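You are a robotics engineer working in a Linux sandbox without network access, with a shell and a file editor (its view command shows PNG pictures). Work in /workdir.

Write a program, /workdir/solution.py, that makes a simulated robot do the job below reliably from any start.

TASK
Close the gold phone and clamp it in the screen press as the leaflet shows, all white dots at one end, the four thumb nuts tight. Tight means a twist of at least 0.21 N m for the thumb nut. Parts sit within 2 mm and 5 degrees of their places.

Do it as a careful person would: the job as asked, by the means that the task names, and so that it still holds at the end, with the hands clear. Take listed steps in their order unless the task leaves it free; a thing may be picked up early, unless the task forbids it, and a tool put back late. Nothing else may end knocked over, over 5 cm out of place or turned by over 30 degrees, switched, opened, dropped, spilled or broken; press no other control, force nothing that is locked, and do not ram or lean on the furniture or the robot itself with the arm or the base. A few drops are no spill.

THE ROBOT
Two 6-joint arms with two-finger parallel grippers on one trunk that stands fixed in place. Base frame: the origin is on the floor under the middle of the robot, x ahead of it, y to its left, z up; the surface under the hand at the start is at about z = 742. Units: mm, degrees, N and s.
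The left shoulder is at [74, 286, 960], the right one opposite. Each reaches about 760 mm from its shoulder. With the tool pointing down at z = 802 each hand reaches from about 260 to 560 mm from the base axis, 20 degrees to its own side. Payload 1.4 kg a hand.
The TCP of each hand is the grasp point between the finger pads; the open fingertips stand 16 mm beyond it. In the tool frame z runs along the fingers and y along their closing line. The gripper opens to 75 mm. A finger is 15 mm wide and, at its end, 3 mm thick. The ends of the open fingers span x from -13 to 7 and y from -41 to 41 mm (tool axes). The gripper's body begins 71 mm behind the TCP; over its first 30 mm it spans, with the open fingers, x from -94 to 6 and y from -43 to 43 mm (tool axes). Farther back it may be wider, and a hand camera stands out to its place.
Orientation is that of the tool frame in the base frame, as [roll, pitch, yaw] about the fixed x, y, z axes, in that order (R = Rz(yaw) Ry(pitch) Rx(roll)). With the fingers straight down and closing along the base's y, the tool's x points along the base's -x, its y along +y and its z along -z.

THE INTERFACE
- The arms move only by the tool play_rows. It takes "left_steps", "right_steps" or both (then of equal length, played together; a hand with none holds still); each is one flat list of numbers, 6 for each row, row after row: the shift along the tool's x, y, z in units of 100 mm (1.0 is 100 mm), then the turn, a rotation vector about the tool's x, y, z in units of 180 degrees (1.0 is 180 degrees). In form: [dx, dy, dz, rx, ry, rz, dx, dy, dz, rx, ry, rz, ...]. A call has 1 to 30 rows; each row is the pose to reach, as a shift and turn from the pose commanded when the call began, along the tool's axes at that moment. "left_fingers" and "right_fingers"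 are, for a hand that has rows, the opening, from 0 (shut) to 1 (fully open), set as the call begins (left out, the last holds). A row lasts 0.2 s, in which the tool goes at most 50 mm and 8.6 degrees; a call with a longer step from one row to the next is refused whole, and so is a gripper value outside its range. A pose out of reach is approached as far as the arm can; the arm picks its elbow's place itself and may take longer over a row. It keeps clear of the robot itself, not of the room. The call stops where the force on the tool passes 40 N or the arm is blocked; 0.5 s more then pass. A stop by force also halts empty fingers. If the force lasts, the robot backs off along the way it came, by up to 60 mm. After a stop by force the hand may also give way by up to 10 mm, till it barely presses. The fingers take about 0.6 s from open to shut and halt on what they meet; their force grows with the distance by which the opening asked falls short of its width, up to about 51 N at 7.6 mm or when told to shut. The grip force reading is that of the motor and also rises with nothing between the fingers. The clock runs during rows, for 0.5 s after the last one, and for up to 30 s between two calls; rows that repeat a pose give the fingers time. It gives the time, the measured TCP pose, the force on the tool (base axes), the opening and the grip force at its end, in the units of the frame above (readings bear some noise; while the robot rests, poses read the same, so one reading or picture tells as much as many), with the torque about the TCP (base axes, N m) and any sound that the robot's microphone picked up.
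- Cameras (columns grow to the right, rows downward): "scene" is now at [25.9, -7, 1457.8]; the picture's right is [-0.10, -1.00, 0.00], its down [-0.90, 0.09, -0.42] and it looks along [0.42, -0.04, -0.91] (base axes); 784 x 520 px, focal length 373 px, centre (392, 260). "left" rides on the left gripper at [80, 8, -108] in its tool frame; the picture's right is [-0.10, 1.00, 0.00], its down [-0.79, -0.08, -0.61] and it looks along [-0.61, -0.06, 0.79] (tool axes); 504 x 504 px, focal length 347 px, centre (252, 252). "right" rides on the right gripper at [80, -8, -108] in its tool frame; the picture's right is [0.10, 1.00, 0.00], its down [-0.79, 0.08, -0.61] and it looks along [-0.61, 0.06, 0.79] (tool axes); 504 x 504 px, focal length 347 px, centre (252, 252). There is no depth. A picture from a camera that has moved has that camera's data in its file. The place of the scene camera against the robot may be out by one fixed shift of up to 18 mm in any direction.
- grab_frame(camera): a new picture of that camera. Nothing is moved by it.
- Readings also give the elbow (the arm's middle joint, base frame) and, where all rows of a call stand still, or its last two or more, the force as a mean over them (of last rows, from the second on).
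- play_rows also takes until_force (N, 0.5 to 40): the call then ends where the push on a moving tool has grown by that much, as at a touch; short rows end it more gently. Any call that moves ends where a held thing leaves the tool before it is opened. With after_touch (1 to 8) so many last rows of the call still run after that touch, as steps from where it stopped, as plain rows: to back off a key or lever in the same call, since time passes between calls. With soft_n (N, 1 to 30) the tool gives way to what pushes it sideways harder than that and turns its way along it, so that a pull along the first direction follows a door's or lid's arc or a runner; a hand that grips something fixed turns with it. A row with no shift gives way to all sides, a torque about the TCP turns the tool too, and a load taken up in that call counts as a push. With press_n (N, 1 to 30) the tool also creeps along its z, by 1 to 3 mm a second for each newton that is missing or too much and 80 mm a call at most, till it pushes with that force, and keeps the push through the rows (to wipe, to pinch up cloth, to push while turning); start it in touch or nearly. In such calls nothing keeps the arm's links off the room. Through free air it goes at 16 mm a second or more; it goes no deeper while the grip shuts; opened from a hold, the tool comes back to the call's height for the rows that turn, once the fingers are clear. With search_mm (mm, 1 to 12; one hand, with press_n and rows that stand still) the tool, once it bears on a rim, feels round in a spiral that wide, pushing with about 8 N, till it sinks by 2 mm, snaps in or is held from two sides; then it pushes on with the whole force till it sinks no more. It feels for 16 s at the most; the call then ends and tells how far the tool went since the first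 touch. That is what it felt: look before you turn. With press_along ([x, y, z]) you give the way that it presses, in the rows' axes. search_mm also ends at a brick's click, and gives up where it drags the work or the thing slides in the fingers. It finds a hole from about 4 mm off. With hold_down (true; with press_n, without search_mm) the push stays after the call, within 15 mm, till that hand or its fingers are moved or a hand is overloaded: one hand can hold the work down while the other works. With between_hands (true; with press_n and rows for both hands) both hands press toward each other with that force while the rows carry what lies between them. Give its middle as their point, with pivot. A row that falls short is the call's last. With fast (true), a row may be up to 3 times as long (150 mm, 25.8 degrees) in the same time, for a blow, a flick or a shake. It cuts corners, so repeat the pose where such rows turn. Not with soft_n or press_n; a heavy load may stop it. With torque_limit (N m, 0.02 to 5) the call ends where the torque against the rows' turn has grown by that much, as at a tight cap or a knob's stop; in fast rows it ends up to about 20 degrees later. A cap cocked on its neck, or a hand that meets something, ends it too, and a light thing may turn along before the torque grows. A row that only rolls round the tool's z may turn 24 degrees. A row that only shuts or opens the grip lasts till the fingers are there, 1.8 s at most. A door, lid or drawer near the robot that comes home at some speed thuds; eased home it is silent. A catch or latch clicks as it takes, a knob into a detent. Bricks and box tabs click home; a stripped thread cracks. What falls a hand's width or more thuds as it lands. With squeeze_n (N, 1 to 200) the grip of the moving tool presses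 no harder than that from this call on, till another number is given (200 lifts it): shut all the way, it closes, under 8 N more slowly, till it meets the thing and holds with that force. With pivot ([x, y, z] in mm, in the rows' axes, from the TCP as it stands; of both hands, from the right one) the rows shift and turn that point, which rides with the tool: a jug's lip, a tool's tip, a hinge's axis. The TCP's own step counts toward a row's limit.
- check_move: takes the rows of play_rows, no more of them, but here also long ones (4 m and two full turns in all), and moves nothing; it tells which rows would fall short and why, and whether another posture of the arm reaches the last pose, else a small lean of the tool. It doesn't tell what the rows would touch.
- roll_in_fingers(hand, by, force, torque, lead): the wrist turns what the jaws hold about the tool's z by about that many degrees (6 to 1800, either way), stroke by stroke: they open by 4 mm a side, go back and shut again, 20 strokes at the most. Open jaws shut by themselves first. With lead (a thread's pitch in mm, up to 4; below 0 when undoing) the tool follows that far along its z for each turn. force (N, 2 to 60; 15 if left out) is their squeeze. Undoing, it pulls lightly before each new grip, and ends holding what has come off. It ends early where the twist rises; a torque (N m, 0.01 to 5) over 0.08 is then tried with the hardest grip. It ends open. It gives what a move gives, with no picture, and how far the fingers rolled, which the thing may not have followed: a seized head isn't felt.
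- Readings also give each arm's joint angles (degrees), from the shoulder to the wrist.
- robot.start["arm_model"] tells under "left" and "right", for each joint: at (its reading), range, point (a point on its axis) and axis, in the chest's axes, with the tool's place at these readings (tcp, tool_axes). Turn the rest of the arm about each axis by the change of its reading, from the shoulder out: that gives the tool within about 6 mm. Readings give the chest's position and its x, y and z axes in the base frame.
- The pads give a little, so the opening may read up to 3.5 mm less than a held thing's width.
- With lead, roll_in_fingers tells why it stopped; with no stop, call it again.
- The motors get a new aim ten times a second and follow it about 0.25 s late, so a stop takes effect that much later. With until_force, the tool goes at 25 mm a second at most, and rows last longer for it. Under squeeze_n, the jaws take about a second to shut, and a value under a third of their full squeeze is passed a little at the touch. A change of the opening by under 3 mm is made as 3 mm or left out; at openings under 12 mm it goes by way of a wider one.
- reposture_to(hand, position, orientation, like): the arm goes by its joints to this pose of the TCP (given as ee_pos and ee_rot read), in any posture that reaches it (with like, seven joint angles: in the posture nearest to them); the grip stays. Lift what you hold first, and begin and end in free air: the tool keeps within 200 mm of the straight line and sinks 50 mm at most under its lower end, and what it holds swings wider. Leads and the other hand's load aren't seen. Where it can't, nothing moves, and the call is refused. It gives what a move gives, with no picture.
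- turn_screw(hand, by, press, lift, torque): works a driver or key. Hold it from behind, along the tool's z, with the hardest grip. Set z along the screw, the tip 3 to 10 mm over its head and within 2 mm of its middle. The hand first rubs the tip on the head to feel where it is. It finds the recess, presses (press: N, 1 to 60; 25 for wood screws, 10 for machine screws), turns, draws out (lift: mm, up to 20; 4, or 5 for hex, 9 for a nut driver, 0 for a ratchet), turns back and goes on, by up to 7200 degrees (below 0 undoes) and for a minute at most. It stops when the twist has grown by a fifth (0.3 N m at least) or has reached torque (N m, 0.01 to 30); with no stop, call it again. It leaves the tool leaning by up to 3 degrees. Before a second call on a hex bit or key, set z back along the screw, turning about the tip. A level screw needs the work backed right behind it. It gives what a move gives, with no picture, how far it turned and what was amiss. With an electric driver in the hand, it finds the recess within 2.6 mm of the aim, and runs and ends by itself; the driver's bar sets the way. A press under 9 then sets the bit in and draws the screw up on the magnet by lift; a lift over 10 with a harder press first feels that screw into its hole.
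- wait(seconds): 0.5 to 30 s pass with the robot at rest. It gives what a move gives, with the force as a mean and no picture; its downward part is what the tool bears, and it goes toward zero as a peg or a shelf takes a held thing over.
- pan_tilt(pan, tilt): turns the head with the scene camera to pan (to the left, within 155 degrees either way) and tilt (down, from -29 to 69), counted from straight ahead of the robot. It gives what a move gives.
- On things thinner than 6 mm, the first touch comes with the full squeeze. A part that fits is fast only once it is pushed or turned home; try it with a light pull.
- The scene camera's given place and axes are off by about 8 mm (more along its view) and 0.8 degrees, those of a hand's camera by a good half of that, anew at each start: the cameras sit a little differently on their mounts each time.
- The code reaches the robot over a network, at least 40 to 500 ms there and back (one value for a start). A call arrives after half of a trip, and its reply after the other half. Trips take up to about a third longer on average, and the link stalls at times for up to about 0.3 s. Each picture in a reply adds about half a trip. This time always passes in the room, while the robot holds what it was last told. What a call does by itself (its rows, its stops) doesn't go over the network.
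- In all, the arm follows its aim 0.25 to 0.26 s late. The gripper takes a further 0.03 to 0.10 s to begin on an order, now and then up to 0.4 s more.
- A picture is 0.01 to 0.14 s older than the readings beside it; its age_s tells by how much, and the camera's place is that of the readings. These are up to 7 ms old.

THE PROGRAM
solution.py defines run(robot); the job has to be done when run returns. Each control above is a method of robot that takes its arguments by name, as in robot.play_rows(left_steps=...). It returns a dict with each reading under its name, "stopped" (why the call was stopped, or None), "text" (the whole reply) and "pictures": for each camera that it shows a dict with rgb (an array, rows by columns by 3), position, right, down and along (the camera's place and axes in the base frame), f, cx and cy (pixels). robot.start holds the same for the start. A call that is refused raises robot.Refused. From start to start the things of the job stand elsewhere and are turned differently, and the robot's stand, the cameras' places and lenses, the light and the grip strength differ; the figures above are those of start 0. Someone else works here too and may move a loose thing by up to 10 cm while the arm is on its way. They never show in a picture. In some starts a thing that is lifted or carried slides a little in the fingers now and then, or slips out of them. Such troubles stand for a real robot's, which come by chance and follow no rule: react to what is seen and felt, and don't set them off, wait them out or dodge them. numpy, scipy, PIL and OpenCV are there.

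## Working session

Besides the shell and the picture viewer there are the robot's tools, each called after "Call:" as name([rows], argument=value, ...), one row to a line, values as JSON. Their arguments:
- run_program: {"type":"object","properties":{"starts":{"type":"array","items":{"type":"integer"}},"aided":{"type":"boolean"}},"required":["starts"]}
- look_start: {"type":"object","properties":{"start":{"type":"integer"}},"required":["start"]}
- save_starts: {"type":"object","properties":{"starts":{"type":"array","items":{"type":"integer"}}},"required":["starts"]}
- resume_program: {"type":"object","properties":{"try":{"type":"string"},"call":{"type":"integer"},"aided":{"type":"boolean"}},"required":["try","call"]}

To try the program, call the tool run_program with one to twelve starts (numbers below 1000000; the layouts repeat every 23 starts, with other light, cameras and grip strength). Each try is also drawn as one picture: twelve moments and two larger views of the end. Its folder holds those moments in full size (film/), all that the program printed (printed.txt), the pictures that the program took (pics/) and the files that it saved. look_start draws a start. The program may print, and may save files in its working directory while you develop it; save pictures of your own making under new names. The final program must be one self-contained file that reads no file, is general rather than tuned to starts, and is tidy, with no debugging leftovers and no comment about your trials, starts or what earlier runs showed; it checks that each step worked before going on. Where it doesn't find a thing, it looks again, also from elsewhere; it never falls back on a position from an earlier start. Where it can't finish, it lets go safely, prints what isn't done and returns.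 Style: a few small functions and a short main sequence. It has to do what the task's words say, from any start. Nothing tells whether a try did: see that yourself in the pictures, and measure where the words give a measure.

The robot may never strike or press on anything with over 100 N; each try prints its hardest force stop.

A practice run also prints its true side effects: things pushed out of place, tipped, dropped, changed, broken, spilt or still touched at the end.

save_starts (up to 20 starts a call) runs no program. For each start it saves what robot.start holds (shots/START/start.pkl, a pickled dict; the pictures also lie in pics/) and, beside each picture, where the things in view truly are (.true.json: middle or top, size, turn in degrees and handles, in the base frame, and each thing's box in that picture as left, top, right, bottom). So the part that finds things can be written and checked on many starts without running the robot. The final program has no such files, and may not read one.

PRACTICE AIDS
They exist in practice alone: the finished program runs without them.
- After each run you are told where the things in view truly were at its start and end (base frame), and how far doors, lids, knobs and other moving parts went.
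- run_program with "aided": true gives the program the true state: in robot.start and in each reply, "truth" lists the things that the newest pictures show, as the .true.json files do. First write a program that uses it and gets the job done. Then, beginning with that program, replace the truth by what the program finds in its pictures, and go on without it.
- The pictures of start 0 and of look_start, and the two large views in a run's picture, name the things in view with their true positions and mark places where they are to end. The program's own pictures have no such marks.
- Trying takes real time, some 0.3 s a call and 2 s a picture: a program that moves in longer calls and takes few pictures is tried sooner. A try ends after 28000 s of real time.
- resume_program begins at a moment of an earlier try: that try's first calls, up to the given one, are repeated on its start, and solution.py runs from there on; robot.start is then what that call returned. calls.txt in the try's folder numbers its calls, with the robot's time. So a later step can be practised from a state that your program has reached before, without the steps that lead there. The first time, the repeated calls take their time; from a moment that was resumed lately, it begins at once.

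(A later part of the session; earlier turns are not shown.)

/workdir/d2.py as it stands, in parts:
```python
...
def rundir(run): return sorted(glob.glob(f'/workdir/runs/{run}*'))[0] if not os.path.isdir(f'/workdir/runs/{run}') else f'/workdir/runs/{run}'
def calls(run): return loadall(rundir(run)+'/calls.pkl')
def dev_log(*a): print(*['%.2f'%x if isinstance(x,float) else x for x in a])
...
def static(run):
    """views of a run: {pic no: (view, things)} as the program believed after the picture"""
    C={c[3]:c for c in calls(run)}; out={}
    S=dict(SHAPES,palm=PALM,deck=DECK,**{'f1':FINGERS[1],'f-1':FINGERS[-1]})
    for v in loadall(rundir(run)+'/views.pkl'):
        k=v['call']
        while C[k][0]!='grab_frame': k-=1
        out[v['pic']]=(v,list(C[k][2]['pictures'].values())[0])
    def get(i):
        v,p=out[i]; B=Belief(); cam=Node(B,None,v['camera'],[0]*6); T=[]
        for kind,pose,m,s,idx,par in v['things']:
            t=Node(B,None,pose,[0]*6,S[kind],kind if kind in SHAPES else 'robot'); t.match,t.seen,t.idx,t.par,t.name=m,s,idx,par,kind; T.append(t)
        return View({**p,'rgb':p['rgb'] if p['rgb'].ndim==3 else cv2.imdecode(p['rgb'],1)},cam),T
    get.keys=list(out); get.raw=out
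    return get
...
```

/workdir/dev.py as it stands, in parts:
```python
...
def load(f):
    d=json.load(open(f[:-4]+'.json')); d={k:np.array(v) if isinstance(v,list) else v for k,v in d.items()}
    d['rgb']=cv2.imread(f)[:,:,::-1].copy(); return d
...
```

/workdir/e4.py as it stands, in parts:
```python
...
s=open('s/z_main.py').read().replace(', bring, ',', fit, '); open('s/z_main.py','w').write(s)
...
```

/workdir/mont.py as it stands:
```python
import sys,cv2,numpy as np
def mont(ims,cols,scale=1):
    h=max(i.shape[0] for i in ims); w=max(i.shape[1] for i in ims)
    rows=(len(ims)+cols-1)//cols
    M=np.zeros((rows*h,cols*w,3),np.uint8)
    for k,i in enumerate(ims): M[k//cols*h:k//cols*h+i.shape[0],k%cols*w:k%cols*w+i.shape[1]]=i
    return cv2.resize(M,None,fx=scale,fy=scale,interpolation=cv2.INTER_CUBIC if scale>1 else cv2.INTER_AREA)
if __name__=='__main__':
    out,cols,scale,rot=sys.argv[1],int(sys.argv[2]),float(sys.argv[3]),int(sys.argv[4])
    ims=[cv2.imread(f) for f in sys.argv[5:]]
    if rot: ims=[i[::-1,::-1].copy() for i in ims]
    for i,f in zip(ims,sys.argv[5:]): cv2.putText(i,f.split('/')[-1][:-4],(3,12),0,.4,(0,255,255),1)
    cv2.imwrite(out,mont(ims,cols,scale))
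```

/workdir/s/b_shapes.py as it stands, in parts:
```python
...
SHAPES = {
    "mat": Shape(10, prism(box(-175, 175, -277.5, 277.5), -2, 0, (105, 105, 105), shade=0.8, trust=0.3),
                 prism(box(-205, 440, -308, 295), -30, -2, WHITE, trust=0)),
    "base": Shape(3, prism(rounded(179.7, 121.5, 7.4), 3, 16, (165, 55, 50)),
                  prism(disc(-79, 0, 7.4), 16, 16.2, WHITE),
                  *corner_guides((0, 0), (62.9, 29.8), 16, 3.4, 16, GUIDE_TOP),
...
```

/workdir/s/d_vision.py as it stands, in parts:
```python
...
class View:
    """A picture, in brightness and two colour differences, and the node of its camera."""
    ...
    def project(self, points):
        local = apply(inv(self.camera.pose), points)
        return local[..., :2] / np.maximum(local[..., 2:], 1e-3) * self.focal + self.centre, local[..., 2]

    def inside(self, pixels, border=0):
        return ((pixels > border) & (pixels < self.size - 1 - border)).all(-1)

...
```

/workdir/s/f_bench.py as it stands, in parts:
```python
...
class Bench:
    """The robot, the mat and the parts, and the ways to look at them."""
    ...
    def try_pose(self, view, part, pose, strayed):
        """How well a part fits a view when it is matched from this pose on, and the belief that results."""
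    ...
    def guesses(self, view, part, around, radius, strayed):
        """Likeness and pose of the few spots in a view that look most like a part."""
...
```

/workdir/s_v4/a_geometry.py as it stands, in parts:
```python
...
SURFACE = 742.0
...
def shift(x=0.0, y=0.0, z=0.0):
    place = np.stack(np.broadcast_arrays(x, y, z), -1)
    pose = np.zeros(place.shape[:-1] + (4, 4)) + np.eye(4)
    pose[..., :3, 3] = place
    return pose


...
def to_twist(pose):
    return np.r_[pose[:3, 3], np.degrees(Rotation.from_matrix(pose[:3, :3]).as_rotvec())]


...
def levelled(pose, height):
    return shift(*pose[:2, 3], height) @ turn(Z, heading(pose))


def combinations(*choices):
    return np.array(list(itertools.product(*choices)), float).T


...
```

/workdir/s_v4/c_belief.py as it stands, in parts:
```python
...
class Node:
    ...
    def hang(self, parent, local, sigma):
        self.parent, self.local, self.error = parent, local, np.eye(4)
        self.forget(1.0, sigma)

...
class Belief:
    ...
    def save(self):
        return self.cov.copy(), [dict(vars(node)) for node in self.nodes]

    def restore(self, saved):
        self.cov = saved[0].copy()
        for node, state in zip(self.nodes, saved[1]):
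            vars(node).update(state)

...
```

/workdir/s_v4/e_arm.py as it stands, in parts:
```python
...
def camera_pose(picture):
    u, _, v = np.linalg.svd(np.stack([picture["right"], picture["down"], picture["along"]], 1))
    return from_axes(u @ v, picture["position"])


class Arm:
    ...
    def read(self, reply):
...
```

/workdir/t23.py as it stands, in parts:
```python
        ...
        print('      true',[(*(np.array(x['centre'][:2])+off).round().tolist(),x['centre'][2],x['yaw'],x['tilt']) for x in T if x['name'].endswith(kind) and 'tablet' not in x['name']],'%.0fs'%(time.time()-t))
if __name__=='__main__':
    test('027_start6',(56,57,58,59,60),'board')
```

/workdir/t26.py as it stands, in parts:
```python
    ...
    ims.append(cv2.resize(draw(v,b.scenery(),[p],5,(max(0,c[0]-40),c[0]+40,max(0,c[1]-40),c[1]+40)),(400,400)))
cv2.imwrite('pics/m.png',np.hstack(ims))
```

```bash
cd /workdir && cat > t28.py <<'E'
from rp import *
import d2
d2.dev_log=d2.dev_find=lambda *a:0
def first_pics():
    if os.path.exists('firstpics.pkl'): return pickle.load(open('firstpics.pkl','rb'))
    out=[]
    for d in sorted(glob.glob('runs/0[23]*_start*')):
        if not os.path.exists(d+'/calls.pkl'): continue
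        with open(d+'/calls.pkl','rb') as h:
            C=[pickle.load(h) for _ in range(7)]
        if C[0][2].get('time_s'): continue
        k=[i for i,c in enumerate(C) if c[0]=='grab_frame']
        if k: out.append((d[5:],C[0][2],C[k[0]-1][2],C[k[0]][2]['pictures']['scene']))
    pickle.dump(out,open('firstpics.pkl','wb')); return out
def setup(st,r,p):
    class R: start=st
    b=Bench(R)
    for a in b.arms: a.read(r)
    b.head.hang(b.room,camera_pose(p),(12,12,15,.6,.6,.6))
    return b,View({**p,'rgb':p['rgb'] if p['rgb'].ndim==3 else cv2.imdecode(p['rgb'],1)},b.head)
if __name__=='__main__':
  for run,st,r,p in first_pics():
    b,v=setup(st,r,p); G=b.guesses(v,b.mat,(450,100,SURFACE),300,False); res=[]
    for lk,pose in G:
        m,bel=b.try_pose(v,b.mat,pose,False); s=bel[1][b.belief.nodes.index(b.mat)]; res.append((m+lk,m,lk,s['local']@s['error']))
    _,m0,lk0,P0=max(res,key=lambda x:x[0]); best=(m0,P0)
    if m0<0.9:
      for dx,dy in ((0,0),(0,25),(0,-25),(0,50),(0,-50),(25,0),(-25,0)):
        m,bel=b.try_pose(v,b.mat,P0@shift(dx,dy),False); s=bel[1][b.belief.nodes.index(b.mat)]
        if m>best[0]: best=(m,s['local']@s['error'])
      print(run,'%.2f %.2f -> %.2f'%(lk0,m0,best[0]),to_twist(inv(P0)@best[1]).round(0)[[0,1,5]],[(round(float(x[2]),2),round(float(x[1]),2)) for x in res])
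E
time python3 t28.py 2>&1 | tail -32
```

```text
020_start0 0.48 0.68 -> 0.91 [-24.   0.  -0.] [(0.48, 0.68), (0.4, 0.38), (0.34, 0.58)]
020_start3 0.58 0.89 -> 0.89 [-24.   0.  -0.] [(0.58, 0.89)]
020_start9 0.58 0.71 -> 0.83 [-24.  -0.  -0.] [(0.58, 0.71), (0.43, 0.33)]
021_start9 0.58 0.71 -> 0.82 [-1. 24. -0.] [(0.58, 0.71), (0.43, 0.33)]
022_start2 0.51 0.89 -> 0.90 [-1.  0.  0.] [(0.51, 0.89), (0.4, 0.63)]
022_start5 0.49 0.80 -> 0.83 [-24.   0.  -0.] [(0.49, 0.8), (0.42, 0.61)]
023_start0 0.48 0.68 -> 0.95 [ -1. -23.  -0.] [(0.48, 0.68), (0.41, 0.43)]
023_start5 0.49 0.81 -> 0.83 [-24.   0.  -0.] [(0.49, 0.81), (0.42, 0.61)]
024_start0 0.48 0.68 -> 0.95 [ -1. -23.  -0.] [(0.48, 0.68), (0.41, 0.46), (0.35, 0.58)]
027_start0 0.48 0.68 -> 0.92 [ -1. -23.  -0.] [(0.48, 0.68), (0.4, 0.38), (0.34, 0.58)]
027_start2 0.51 0.89 -> 0.90 [-1.  0.  0.] [(0.51, 0.89), (0.4, 0.63)]
027_start3 0.57 0.89 -> 0.89 [ 0. -0.  0.] [(0.57, 0.89)]
027_start5 0.49 0.80 -> 0.83 [-24.   0.  -0.] [(0.49, 0.8), (0.42, 0.61)]
028_start13 0.48 0.88 -> 0.96 [-24.   0.   0.] [(0.48, 0.88), (0.38, 0.42)]
028_start15 0.49 0.84 -> 0.95 [ -1. -24.  -0.] [(0.49, 0.84), (0.35, 0.54)]
028_start16 0.47 0.61 -> 0.76 [-1. 24. -0.] [(0.47, 0.61), (0.35, 0.31)]
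028_start17 0.51 0.66 -> 0.92 [-25.   0.  -0.] [(0.51, 0.66), (0.43, 0.46)]
028_start9 0.58 0.71 -> 0.83 [-24.  -0.  -0.] [(0.58, 0.71), (0.43, 0.33)]
029_start0 0.43 0.69 -> 0.94 [ -1. -23.  -0.] [(0.43, 0.69), (0.35, 0.43), (0.31, 0.59)]
029_start21 0.43 0.84 -> 0.89 [ -0. -24.   0.] [(0.43, 0.84), (0.31, 0.47)]
029_start3 0.58 0.89 -> 0.89 [ 0. -0. -0.] [(0.58, 0.89)]
029_start5 0.49 0.81 -> 0.84 [-24.   0.  -0.] [(0.49, 0.81), (0.42, 0.61)]
031_start25 0.48 0.89 -> 0.90 [23. -0.  0.] [(0.48, 0.89), (0.38, 0.58)]
031_start34 0.44 0.67 -> 0.87 [-24.   0.  -0.] [(0.44, 0.67), (0.37, 0.39), (0.33, 0.05)]
032_start44 0.44 0.79 -> 0.79 [-23.  -0.  -0.] [(0.44, 0.79), (0.33, 0.46)]
032_start48 0.38 0.57 -> 0.88 [-1. 27. -0.] [(0.46, 0.0), (0.38, 0.57)]
032_start49 0.53 0.89 -> 0.89 [ -1. -23.  -0.] [(0.53, 0.89), (0.41, 0.51)]
032_start50 0.55 0.79 -> 0.99 [ -1. -23.  -0.] [(0.55, 0.79), (0.4, 0.56)]
032_start53 0.41 0.83 -> 0.86 [ -0. -48.  -0.] [(0.41, 0.83), (0.35, 0.52), (0.29, 0.55)]
real	0m48.124s
user	1m1.235s
sys	0m0.779s
```

```bash
cd /workdir && cat > t29.py <<'E'
from t28 import *
d2.WELL_SEEN=8
for run,st,r,p in first_pics():
    if run[:3] not in ('028','029','031','032'): continue
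    b,v=setup(st,r,p); G=b.guesses(v,b.mat,(450,100,SURFACE),300,False); cam=b.head.pose; s0=b.belief.save()
    def tr(pose):
        m,bel=b.try_pose(v,b.mat,pose,False); b.belief.restore(bel); P=cam@inv(b.head.pose)@b.mat.pose; sn=b.mat.seen; b.belief.restore(s0); return m,P,sn
    res=[(lk,*tr(pose)) for lk,pose in G]
    lk0,m0,P0,sn=max(res,key=lambda x:x[0]+x[1])
    if m0<0.9:
      L=levelled(P0,SURFACE); again=tr(L)
      best=max([tr(L@shift(dx,dy)) for dx,dy in ((0,0),(0,20),(0,-20),(20,0),(-20,0))],key=lambda x:x[0])
      print(run,'%.2f %.2f seen %d z %d again %.2f -> %.2f z %d'%(lk0,m0,sn,P0[2,3],again[0],best[0],best[1][2,3]),to_twist(inv(P0)@best[1]).round(0))
E
time python3 t29.py 2>&1 | tail -32
```

```text
028_start13 0.48 0.88 seen 21 z 759 again 0.89 -> 0.96 z 759 [-1.  0.  1. -0. -0.  0.]
028_start15 0.49 0.84 seen 21 z 750 again 0.94 -> 0.95 z 753 [-0. -1.  2.  0. -0.  0.]
028_start16 0.47 0.61 seen 22 z 751 again 0.61 -> 0.76 z 765 [-3. 10. 14. -0. -0. -0.]
028_start17 0.51 0.66 seen 19 z 762 again 0.70 -> 0.92 z 765 [ 0. -0.  2.  0. -1. -0.]
028_start9 0.58 0.71 seen 23 z 745 again 0.71 -> 0.79 z 749 [-0.  0.  3.  0. -1.  0.]
029_start0 0.43 0.69 seen 22 z 752 again 0.69 -> 0.97 z 757 [-0.  0.  5.  1. -0. -0.]
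029_start21 0.43 0.84 seen 19 z 745 again 0.86 -> 0.89 z 744 [ 0. -0. -1.  1. -0.  0.]
029_start3 0.58 0.89 seen 21 z 756 again 0.89 -> 0.89 z 756 [-0. -0.  1.  0. -0.  0.]
029_start5 0.49 0.81 seen 21 z 748 again 0.81 -> 0.83 z 750 [-1. 12.  2. -0.  0. -0.]
031_start25 0.48 0.89 seen 15 z 748 again 0.89 -> 0.90 z 748 [-0. -1.  0.  0. -0.  0.]
031_start34 0.44 0.67 seen 22 z 764 again 0.67 -> 0.94 z 767 [ 0.  0.  4.  0. -1. -0.]
032_start44 0.44 0.79 seen 21 z 747 again 0.79 -> 0.79 z 747 [-0. -0. -0.  0.  0.  0.]
032_start48 0.46 0.81 seen 14 z 749 again 0.88 -> 0.88 z 749 [-1. -0. -0.  0. -0.  0.]
032_start49 0.53 0.89 seen 20 z 747 again 0.89 -> 0.89 z 748 [-0. -1.  1.  0. -0.  0.]
032_start50 0.55 0.79 seen 28 z 748 again 0.88 -> 0.99 z 753 [-1.  1.  5.  1. -0.  0.]
032_start53 0.41 0.83 seen 20 z 745 again 0.82 -> 0.83 z 747 [-0.  3.  2. -0. -0. -0.]
real	0m23.477s
user	0m30.582s
sys	0m0.369s
```

```bash
cd /workdir && cat > t30.py <<'E'
from rp import *
run,kind=sys.argv[1],sys.argv[2]; ims=[]
g=static(run); TR={c[3]:c[2].get('truth') for c in calls(run)}
for i in range(int(sys.argv[3]),int(sys.argv[4])):
    if i not in g.keys: continue
    v,T=g(i); t=[t for t in TR[g.raw[i][0]['call']] or [] if t['name'].endswith(kind) and 'tablet' not in t['name']]
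    if not t: continue
    t=t[0]
    if not ims: print(t)
    bx=t.get('box') or list(t['boxes'].values())[0]
    if isinstance(bx,dict): bx=list(bx.values())[0]
    c=np.array([bx[0]+bx[2],bx[1]+bx[3]])/2; r=max(bx[2]-bx[0],bx[3]-bx[1])/2+10; s=250/(2*r)
    im=cv2.warpAffine(v.rgb[:,:,::-1].astype(np.uint8),np.array([[s,0,125-s*c[0]],[0,s,125-s*c[1]]]),(250,250),flags=cv2.INTER_CUBIC)
    print(i,v.rgb[int(c[1]),int(c[0])],v.rgb[int(c[1]),max(0,int(bx[0])-6)],end='; ')
    cv2.putText(im,str(i),(4,16),0,.5,(0,255,255),1); ims.append(im)
cv2.imwrite('pics/m.png',mont(ims,5))
E
python3 t30.py 032_start47 board 29 42 2>&1 | tail -4
```

```text
  File "/workdir/t30.py", line 10, in <module>
    bx=t.get('box') or list(t['boxes'].values())[0]
                            ~^^^^^^^^^
KeyError: 'boxes'
```

View /workdir/pics/m.png

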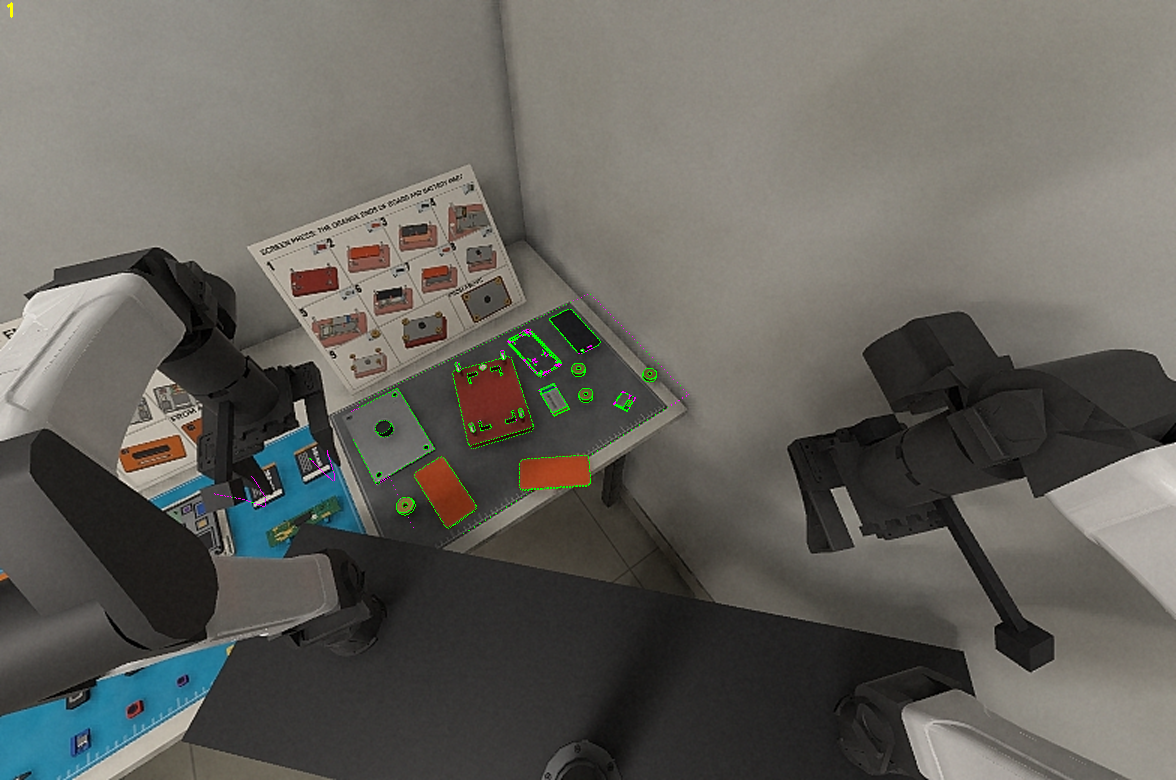

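```bash
cd /workdir && python3 - <<'E'
s=open('t30.py').read()
a=s.index("    bx=t.get"); b=s.index("    c=np.array")
s=s[:a]+"""    B=[x for x in TR[g.raw[i][0]['call']] if 'press base' in x['name']]
    if B: off=np.r_[[x for x in T if x.name=='base'][0].pose[:2,3]-B[0]['centre'][:2],0]
    px=v.project(np.array(t['centre'])+off+combinations((-1,1),(-1,1),(0,)).T*norm(SHAPES[kind].half))[0]; bx=np.r_[px.min(0),px.max(0)]
    if not v.inside(px.mean(0)): continue
"""+s[b:]
open('t30.py','w').write(s)
E
python3 t30.py 032_start47 board 29 42 2>&1 | tail -4
```

```text
{'name': 'small logic board', 'centre': [415.0, 37.0, 744.0], 'size': [30.0, 36.0, 4.0], 'yaw': -52.0, 'tilt': 5, 'foot_top_z': [740.0, 747.0]}
29 [106. 105. 101.] [132. 133. 132.]; 30 [68. 69. 66.] [134. 134. 133.]; 31 [47. 47. 44.] [80. 82. 82.]; 32 [36. 67. 48.] [68. 68. 68.]; 33 [36. 66. 46.] [69. 69. 70.]; 34 [36. 66. 47.] [67. 68. 68.]; 35 [34. 70. 48.] [70. 69. 64.]; 37 [33. 69. 47.] [72. 73. 68.]; 38 [35. 74. 50.] [94. 91. 83.]; 
```

View /workdir/pics/m.png

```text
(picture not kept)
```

```bash
cd /workdir && cp -r s s_v5 && sed -n 1,40p s/a_geometry.py && cat s/j_nuts.py s/c_belief.py
```

```text
"""Closes the gold phone and clamps it in the screen press.

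Shape models are matched to the pictures. One Kalman filter holds the places of the parts and the errors of
the arms and cameras, so that every picture improves both. Units: mm, degrees, N and N m.
"""
import itertools
from typing import NamedTuple

import cv2
import numpy as np
from numpy.linalg import inv, norm
from scipy import fft
from scipy.linalg import block_diag
from scipy.ndimage import gaussian_filter1d, maximum_filter1d
from scipy.optimize import linprog
from scipy.spatial import ConvexHull
from scipy.spatial.transform import Rotation

X, Y, Z = 0, 1, 2
SURFACE = 742.0


class Trouble(Exception):
    """A step did not work out."""


# ---------------------------------------------------------------- poses, singly or in stacks

def shift(x=0.0, y=0.0, z=0.0):
    place = np.stack(np.broadcast_arrays(x, y, z), -1)
    pose = np.zeros(place.shape[:-1] + (4, 4)) + np.eye(4)
    pose[..., :3, 3] = place
    return pose


def turn(axis, degrees):
    angle, i, j = np.radians(degrees), (axis + 1) % 3, (axis + 2) % 3
    pose = np.zeros(angle.shape + (4, 4)) + np.eye(4)
    pose[..., i, i] = pose[..., j, j] = np.cos(angle)
    pose[..., j, i], pose[..., i, j] = np.sin(angle), -np.sin(angle)


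# ---------------------------------------------------------------- thumb nuts

PITCH, THREAD_START, NEARLY_HOME = 1.25, 48.5, 6 * 360 - 15
NUT_OPENING, NUT_CORNERS, STROKE_STEP = 42.0, 26.0, 7.5
TIGHT, TAUT = 0.34, 0.08


def plan_strokes(bench, nut, spans):
    """The arm and its holds round a nut, clockwise, that make the longest and easiest stroke of these."""
    options = []
    for arm, lean in itertools.product(bench.arms, (8.0, 16.0, 24.0, 32.0)):
        azimuths = bearing_of(arm.side, nut.pose[:3, 3]) - heading(nut.pose) - STROKE_STEP * np.arange(-15, 16)
        holds = leaning_holds(0.0, 6.0, azimuths, lean)
        cost = strain(arm, obstacles(bench, arm, nut), nut.pose @ holds, NUT_OPENING, 10) + 0.3 * is_parked(arm)
        options += [((1 + cost[a:a + count + 1].mean() + lean / 60) / count, arm, holds[a:a + count + 1])
                    for count in np.int64(np.divide(spans, STROKE_STEP)) for a in range(len(cost) - count)]
    cost, arm, holds = min(options, key=lambda option: option[0])
    dev_log("strokes", cost, arm.side, len(holds), 180 - tilt(holds[0]))  #DEV
    if not np.isfinite(cost):
        raise Trouble("a nut cannot be reached")
    return arm, holds


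def reach_nut(bench, arm, nut, hold):
    park(bench, arm.other)
    if abs(arm.opening - NUT_OPENING) > 3:
        arm.grip(NUT_OPENING)
    travel(bench, arm, raised(arm, nut.pose @ hold, LIFT))
    bench.base.doubt((1, 1, 0, 0, 0, 1))
    bench.look(arm, nut)
    check_press(bench)
    arm.steer(nut.pose @ hold, 2, 1.2)


def wind(nut, degrees):
    nut.wound += degrees
    nut.local = nut.local @ shift(z=-PITCH * degrees / 360)


def turned_since(arm, start):
    return (10 - heading(arm.tool.pose @ inv(start))) % 360 - 10


def stroke(arm, nut, degrees):
    """Grips a nut lightly and turns it clockwise; the first stroke presses it onto the thread."""
    start, (swing, press) = arm.tool.pose, (23, 1) if nut.wound else (12, 3)
    angles = np.linspace(0, -degrees - 1, int(degrees / swing) + 2)[1:]
    path = arm.solve(shift(z=-press) @ nut.pose @ turn(Z, angles) @ hold_of(arm, nut))
    try:
        arm.follow(np.clip(path, JOINT_LOW, JOINT_HIGH), 60, swing + 1, **arm.fingers_to(0, 20))
    finally:
        wind(nut, turned_since(arm, start) * is_holding(arm, nut))
        dev_log("stroke", degrees, nut.wound, arm.opening, arm.twist, arm.miss(arm.frames(path[-1])[-1]), dev_truth(arm.robot, nut))  #DEV
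    if not is_holding(arm, nut):
        raise Trouble("a nut was not gripped")
    arm.own_twist += 0.1 * np.clip(arm.twist, -0.1, 0.1)


def swing_back(arm, nut, holds):
    path = arm.solve(shift(z=1) @ nut.pose @ holds[::3])
    arm.follow(path[path[:, 5] < max(arm.joints[5] - 5, path[1, 5])][::-1], 60, 24, **arm.fingers_to(NUT_OPENING))
    arm.steer(nut.pose @ holds[0], 2.5, 2)


def check_height(bench, arm, nut):
    """Takes back counted turns which a nut is seen not to have made."""
    nut.forget(1.0, (0.1, 0.1, 1.5, 0.1, 0.1, 0.1))
    bench.look(arm, nut)
    behind = nut.error[2, 3]
    dev_log("  behind", behind, nut.match)  #DEV
    nut.forget(1.0, (0.1, 0.1, 0.3, 0.1, 0.1, 0.1))
    if behind > 1.5:
        wind(nut, -min(nut.wound, (behind - 0.7) * 360 / PITCH))


def run_down(bench, nut):
    """Winds a nut down until it is nearly home. Any farther, and it would tilt the plate."""
    arm, holds = plan_strokes(bench, nut, (45, 90, 135, 180, 225))
    reach_nut(bench, arm, nut, holds[0])
    for _ in range(60):
        stroke(arm, nut, np.clip(NEARLY_HOME - nut.wound, 5, STROKE_STEP * (len(holds) - 1)))
        if nut.wound > NEARLY_HOME - 12:
            check_height(bench, arm, nut)
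        if nut.wound > NEARLY_HOME - 12:
            withdraw(arm, **arm.fingers_to(NUT_OPENING))
            return True
        swing_back(arm, nut, holds)
    raise Trouble("a nut does not run down")


def grip_flats(arm, nut, holds):
    """Takes the hardest grip, a little farther round if the fingers met the nut's corners."""
    arm.grip(0)
    if arm.opening > NUT_CORNERS:
        arm.grip(NUT_OPENING)
        arm.steer(nut.pose @ holds[3], 2, 1.2)
        arm.grip(0)
    if not is_holding(arm, nut):
        raise Trouble("a nut was not gripped")


def tighten(bench, nut, most):
    """Turns a nut in small steps until the wrist feels it tight. Tells by how many degrees it gave way."""
    arm, holds = plan_strokes(bench, nut, (45, most + 30))
    reach_nut(bench, arm, nut, holds[0])
    grip_flats(arm, nut, holds)
    slack, hold, angle = arm.tool.pose, hold_of(arm, nut), 0.0
    while arm.twist < TIGHT and angle < STROKE_STEP * (len(holds) - 4):
        if arm.twist < TAUT:
            slack = arm.tool.pose
        angle += 0.7 + 5 * (TIGHT - max(arm.twist, -TAUT))
        arm.play([arm.solve(shift(z=1) @ nut.pose @ turn(Z, -angle) @ hold)])
        dev_log("  twist", arm.twist, heading(arm.tool.pose), arm.opening, arm.miss(nut.pose @ holds[0])[2], dev_truth(arm.robot, nut))  #DEV
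    given = max(1.0, turned_since(arm, slack)) if arm.twist >= TIGHT else most
    dev_log("tightened", given, arm.twist, arm.opening, arm.own_twist, "low", arm.miss(nut.pose @ holds[0])[2])  #DEV
    withdraw(arm, **arm.fingers_to(NUT_OPENING))
    dev_mark(bench, "tight")  #DEV
    return given


def fit_nut(bench, nut, stud):
    fit(bench, nut, bench.base, Seat((*stud, THREAD_START), guides=8, play=2.2))
    nut.hang(bench.base, shift(*stud, THREAD_START), (0.1, 0.1, 0.3, 0.1, 0.1, 0.1))
    persist(bench, bench.base, lambda _: run_down(bench, nut), 4)
    dev_mark(bench, "run down")  #DEV


def tighten_all(bench, nuts):
    """Tightens the nuts crosswise, a little at a time, until a whole round finds each one tight."""
    for most in (30, 45, 60, 90, 90, 90, 90, 90):
        if max(persist(bench, bench.base, lambda _: tighten(bench, nut, most), 4) for nut in nuts) < 6:
            return
    raise Trouble("the nuts do not stay tight")


# ---------------------------------------------------------------- belief

class Node:
    """A frame that hangs on a parent frame; `error` is what the pictures have taught about it."""

    def __init__(self, belief, parent, local, sigma, shape=None, kind="robot"):
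        self.belief, self.shape, self.kind = belief, shape, kind
        self.rows = slice(len(belief.cov), len(belief.cov) + 6)
        belief.nodes.append(self)
        belief.cov = np.pad(belief.cov, (0, 6))
        self.seen = self.match = self.wound = 0.0
        self.hang(parent, local, sigma)

    @property
    def pose(self):
        own = self.local @ self.error
        return self.parent.pose @ own if self.parent else own

    def rests_on(self, other):
        return bool(self.parent) and (self.parent is other or self.parent.rests_on(other))

    def hang(self, parent, local, sigma):
        self.parent, self.local, self.error = parent, local, np.eye(4)
        self.forget(1.0, sigma)

    def forget(self, share, sigma):
        """Lets a share of what was learnt fade back to zero, give or take `sigma`."""
        kept = np.sqrt(1 - share)
        self.error = from_twist(kept * to_twist(self.error))
        self.belief.cov[self.rows] *= kept
        self.belief.cov[:, self.rows] *= kept
        self.doubt(np.sqrt(share) * np.array(sigma))

    def doubt(self, sigma):
        self.belief.cov[self.rows, self.rows] += np.diag(np.square(sigma))

    def jacobian(self, frame):
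        """How all errors move this node, as a twist in `frame`."""
        result, back, node = np.zeros((6, len(self.belief.cov))), inv(frame), self
        while node:
            pose = back @ node.pose
            result[:, node.rows] = np.kron(np.eye(2), pose[:3, :3])
            result[:3, node.rows][:, 3:] = np.radians(np.cross(pose[:3, 3], pose[:3, :3].T).T)
            node = node.parent
        return result


class Belief:
    """All frames and the joint covariance of their errors."""

    def __init__(self):
        self.nodes, self.cov = [], np.zeros((0, 0))

    def save(self):
        return self.cov.copy(), [dict(vars(node)) for node in self.nodes]

    def restore(self, saved):
        self.cov = saved[0].copy()
        for node, state in zip(self.nodes, saved[1]):
            vars(node).update(state)

    def nudge(self, change):
        for node in self.nodes:
            node.error = node.error @ from_twist(change[node.rows])
```

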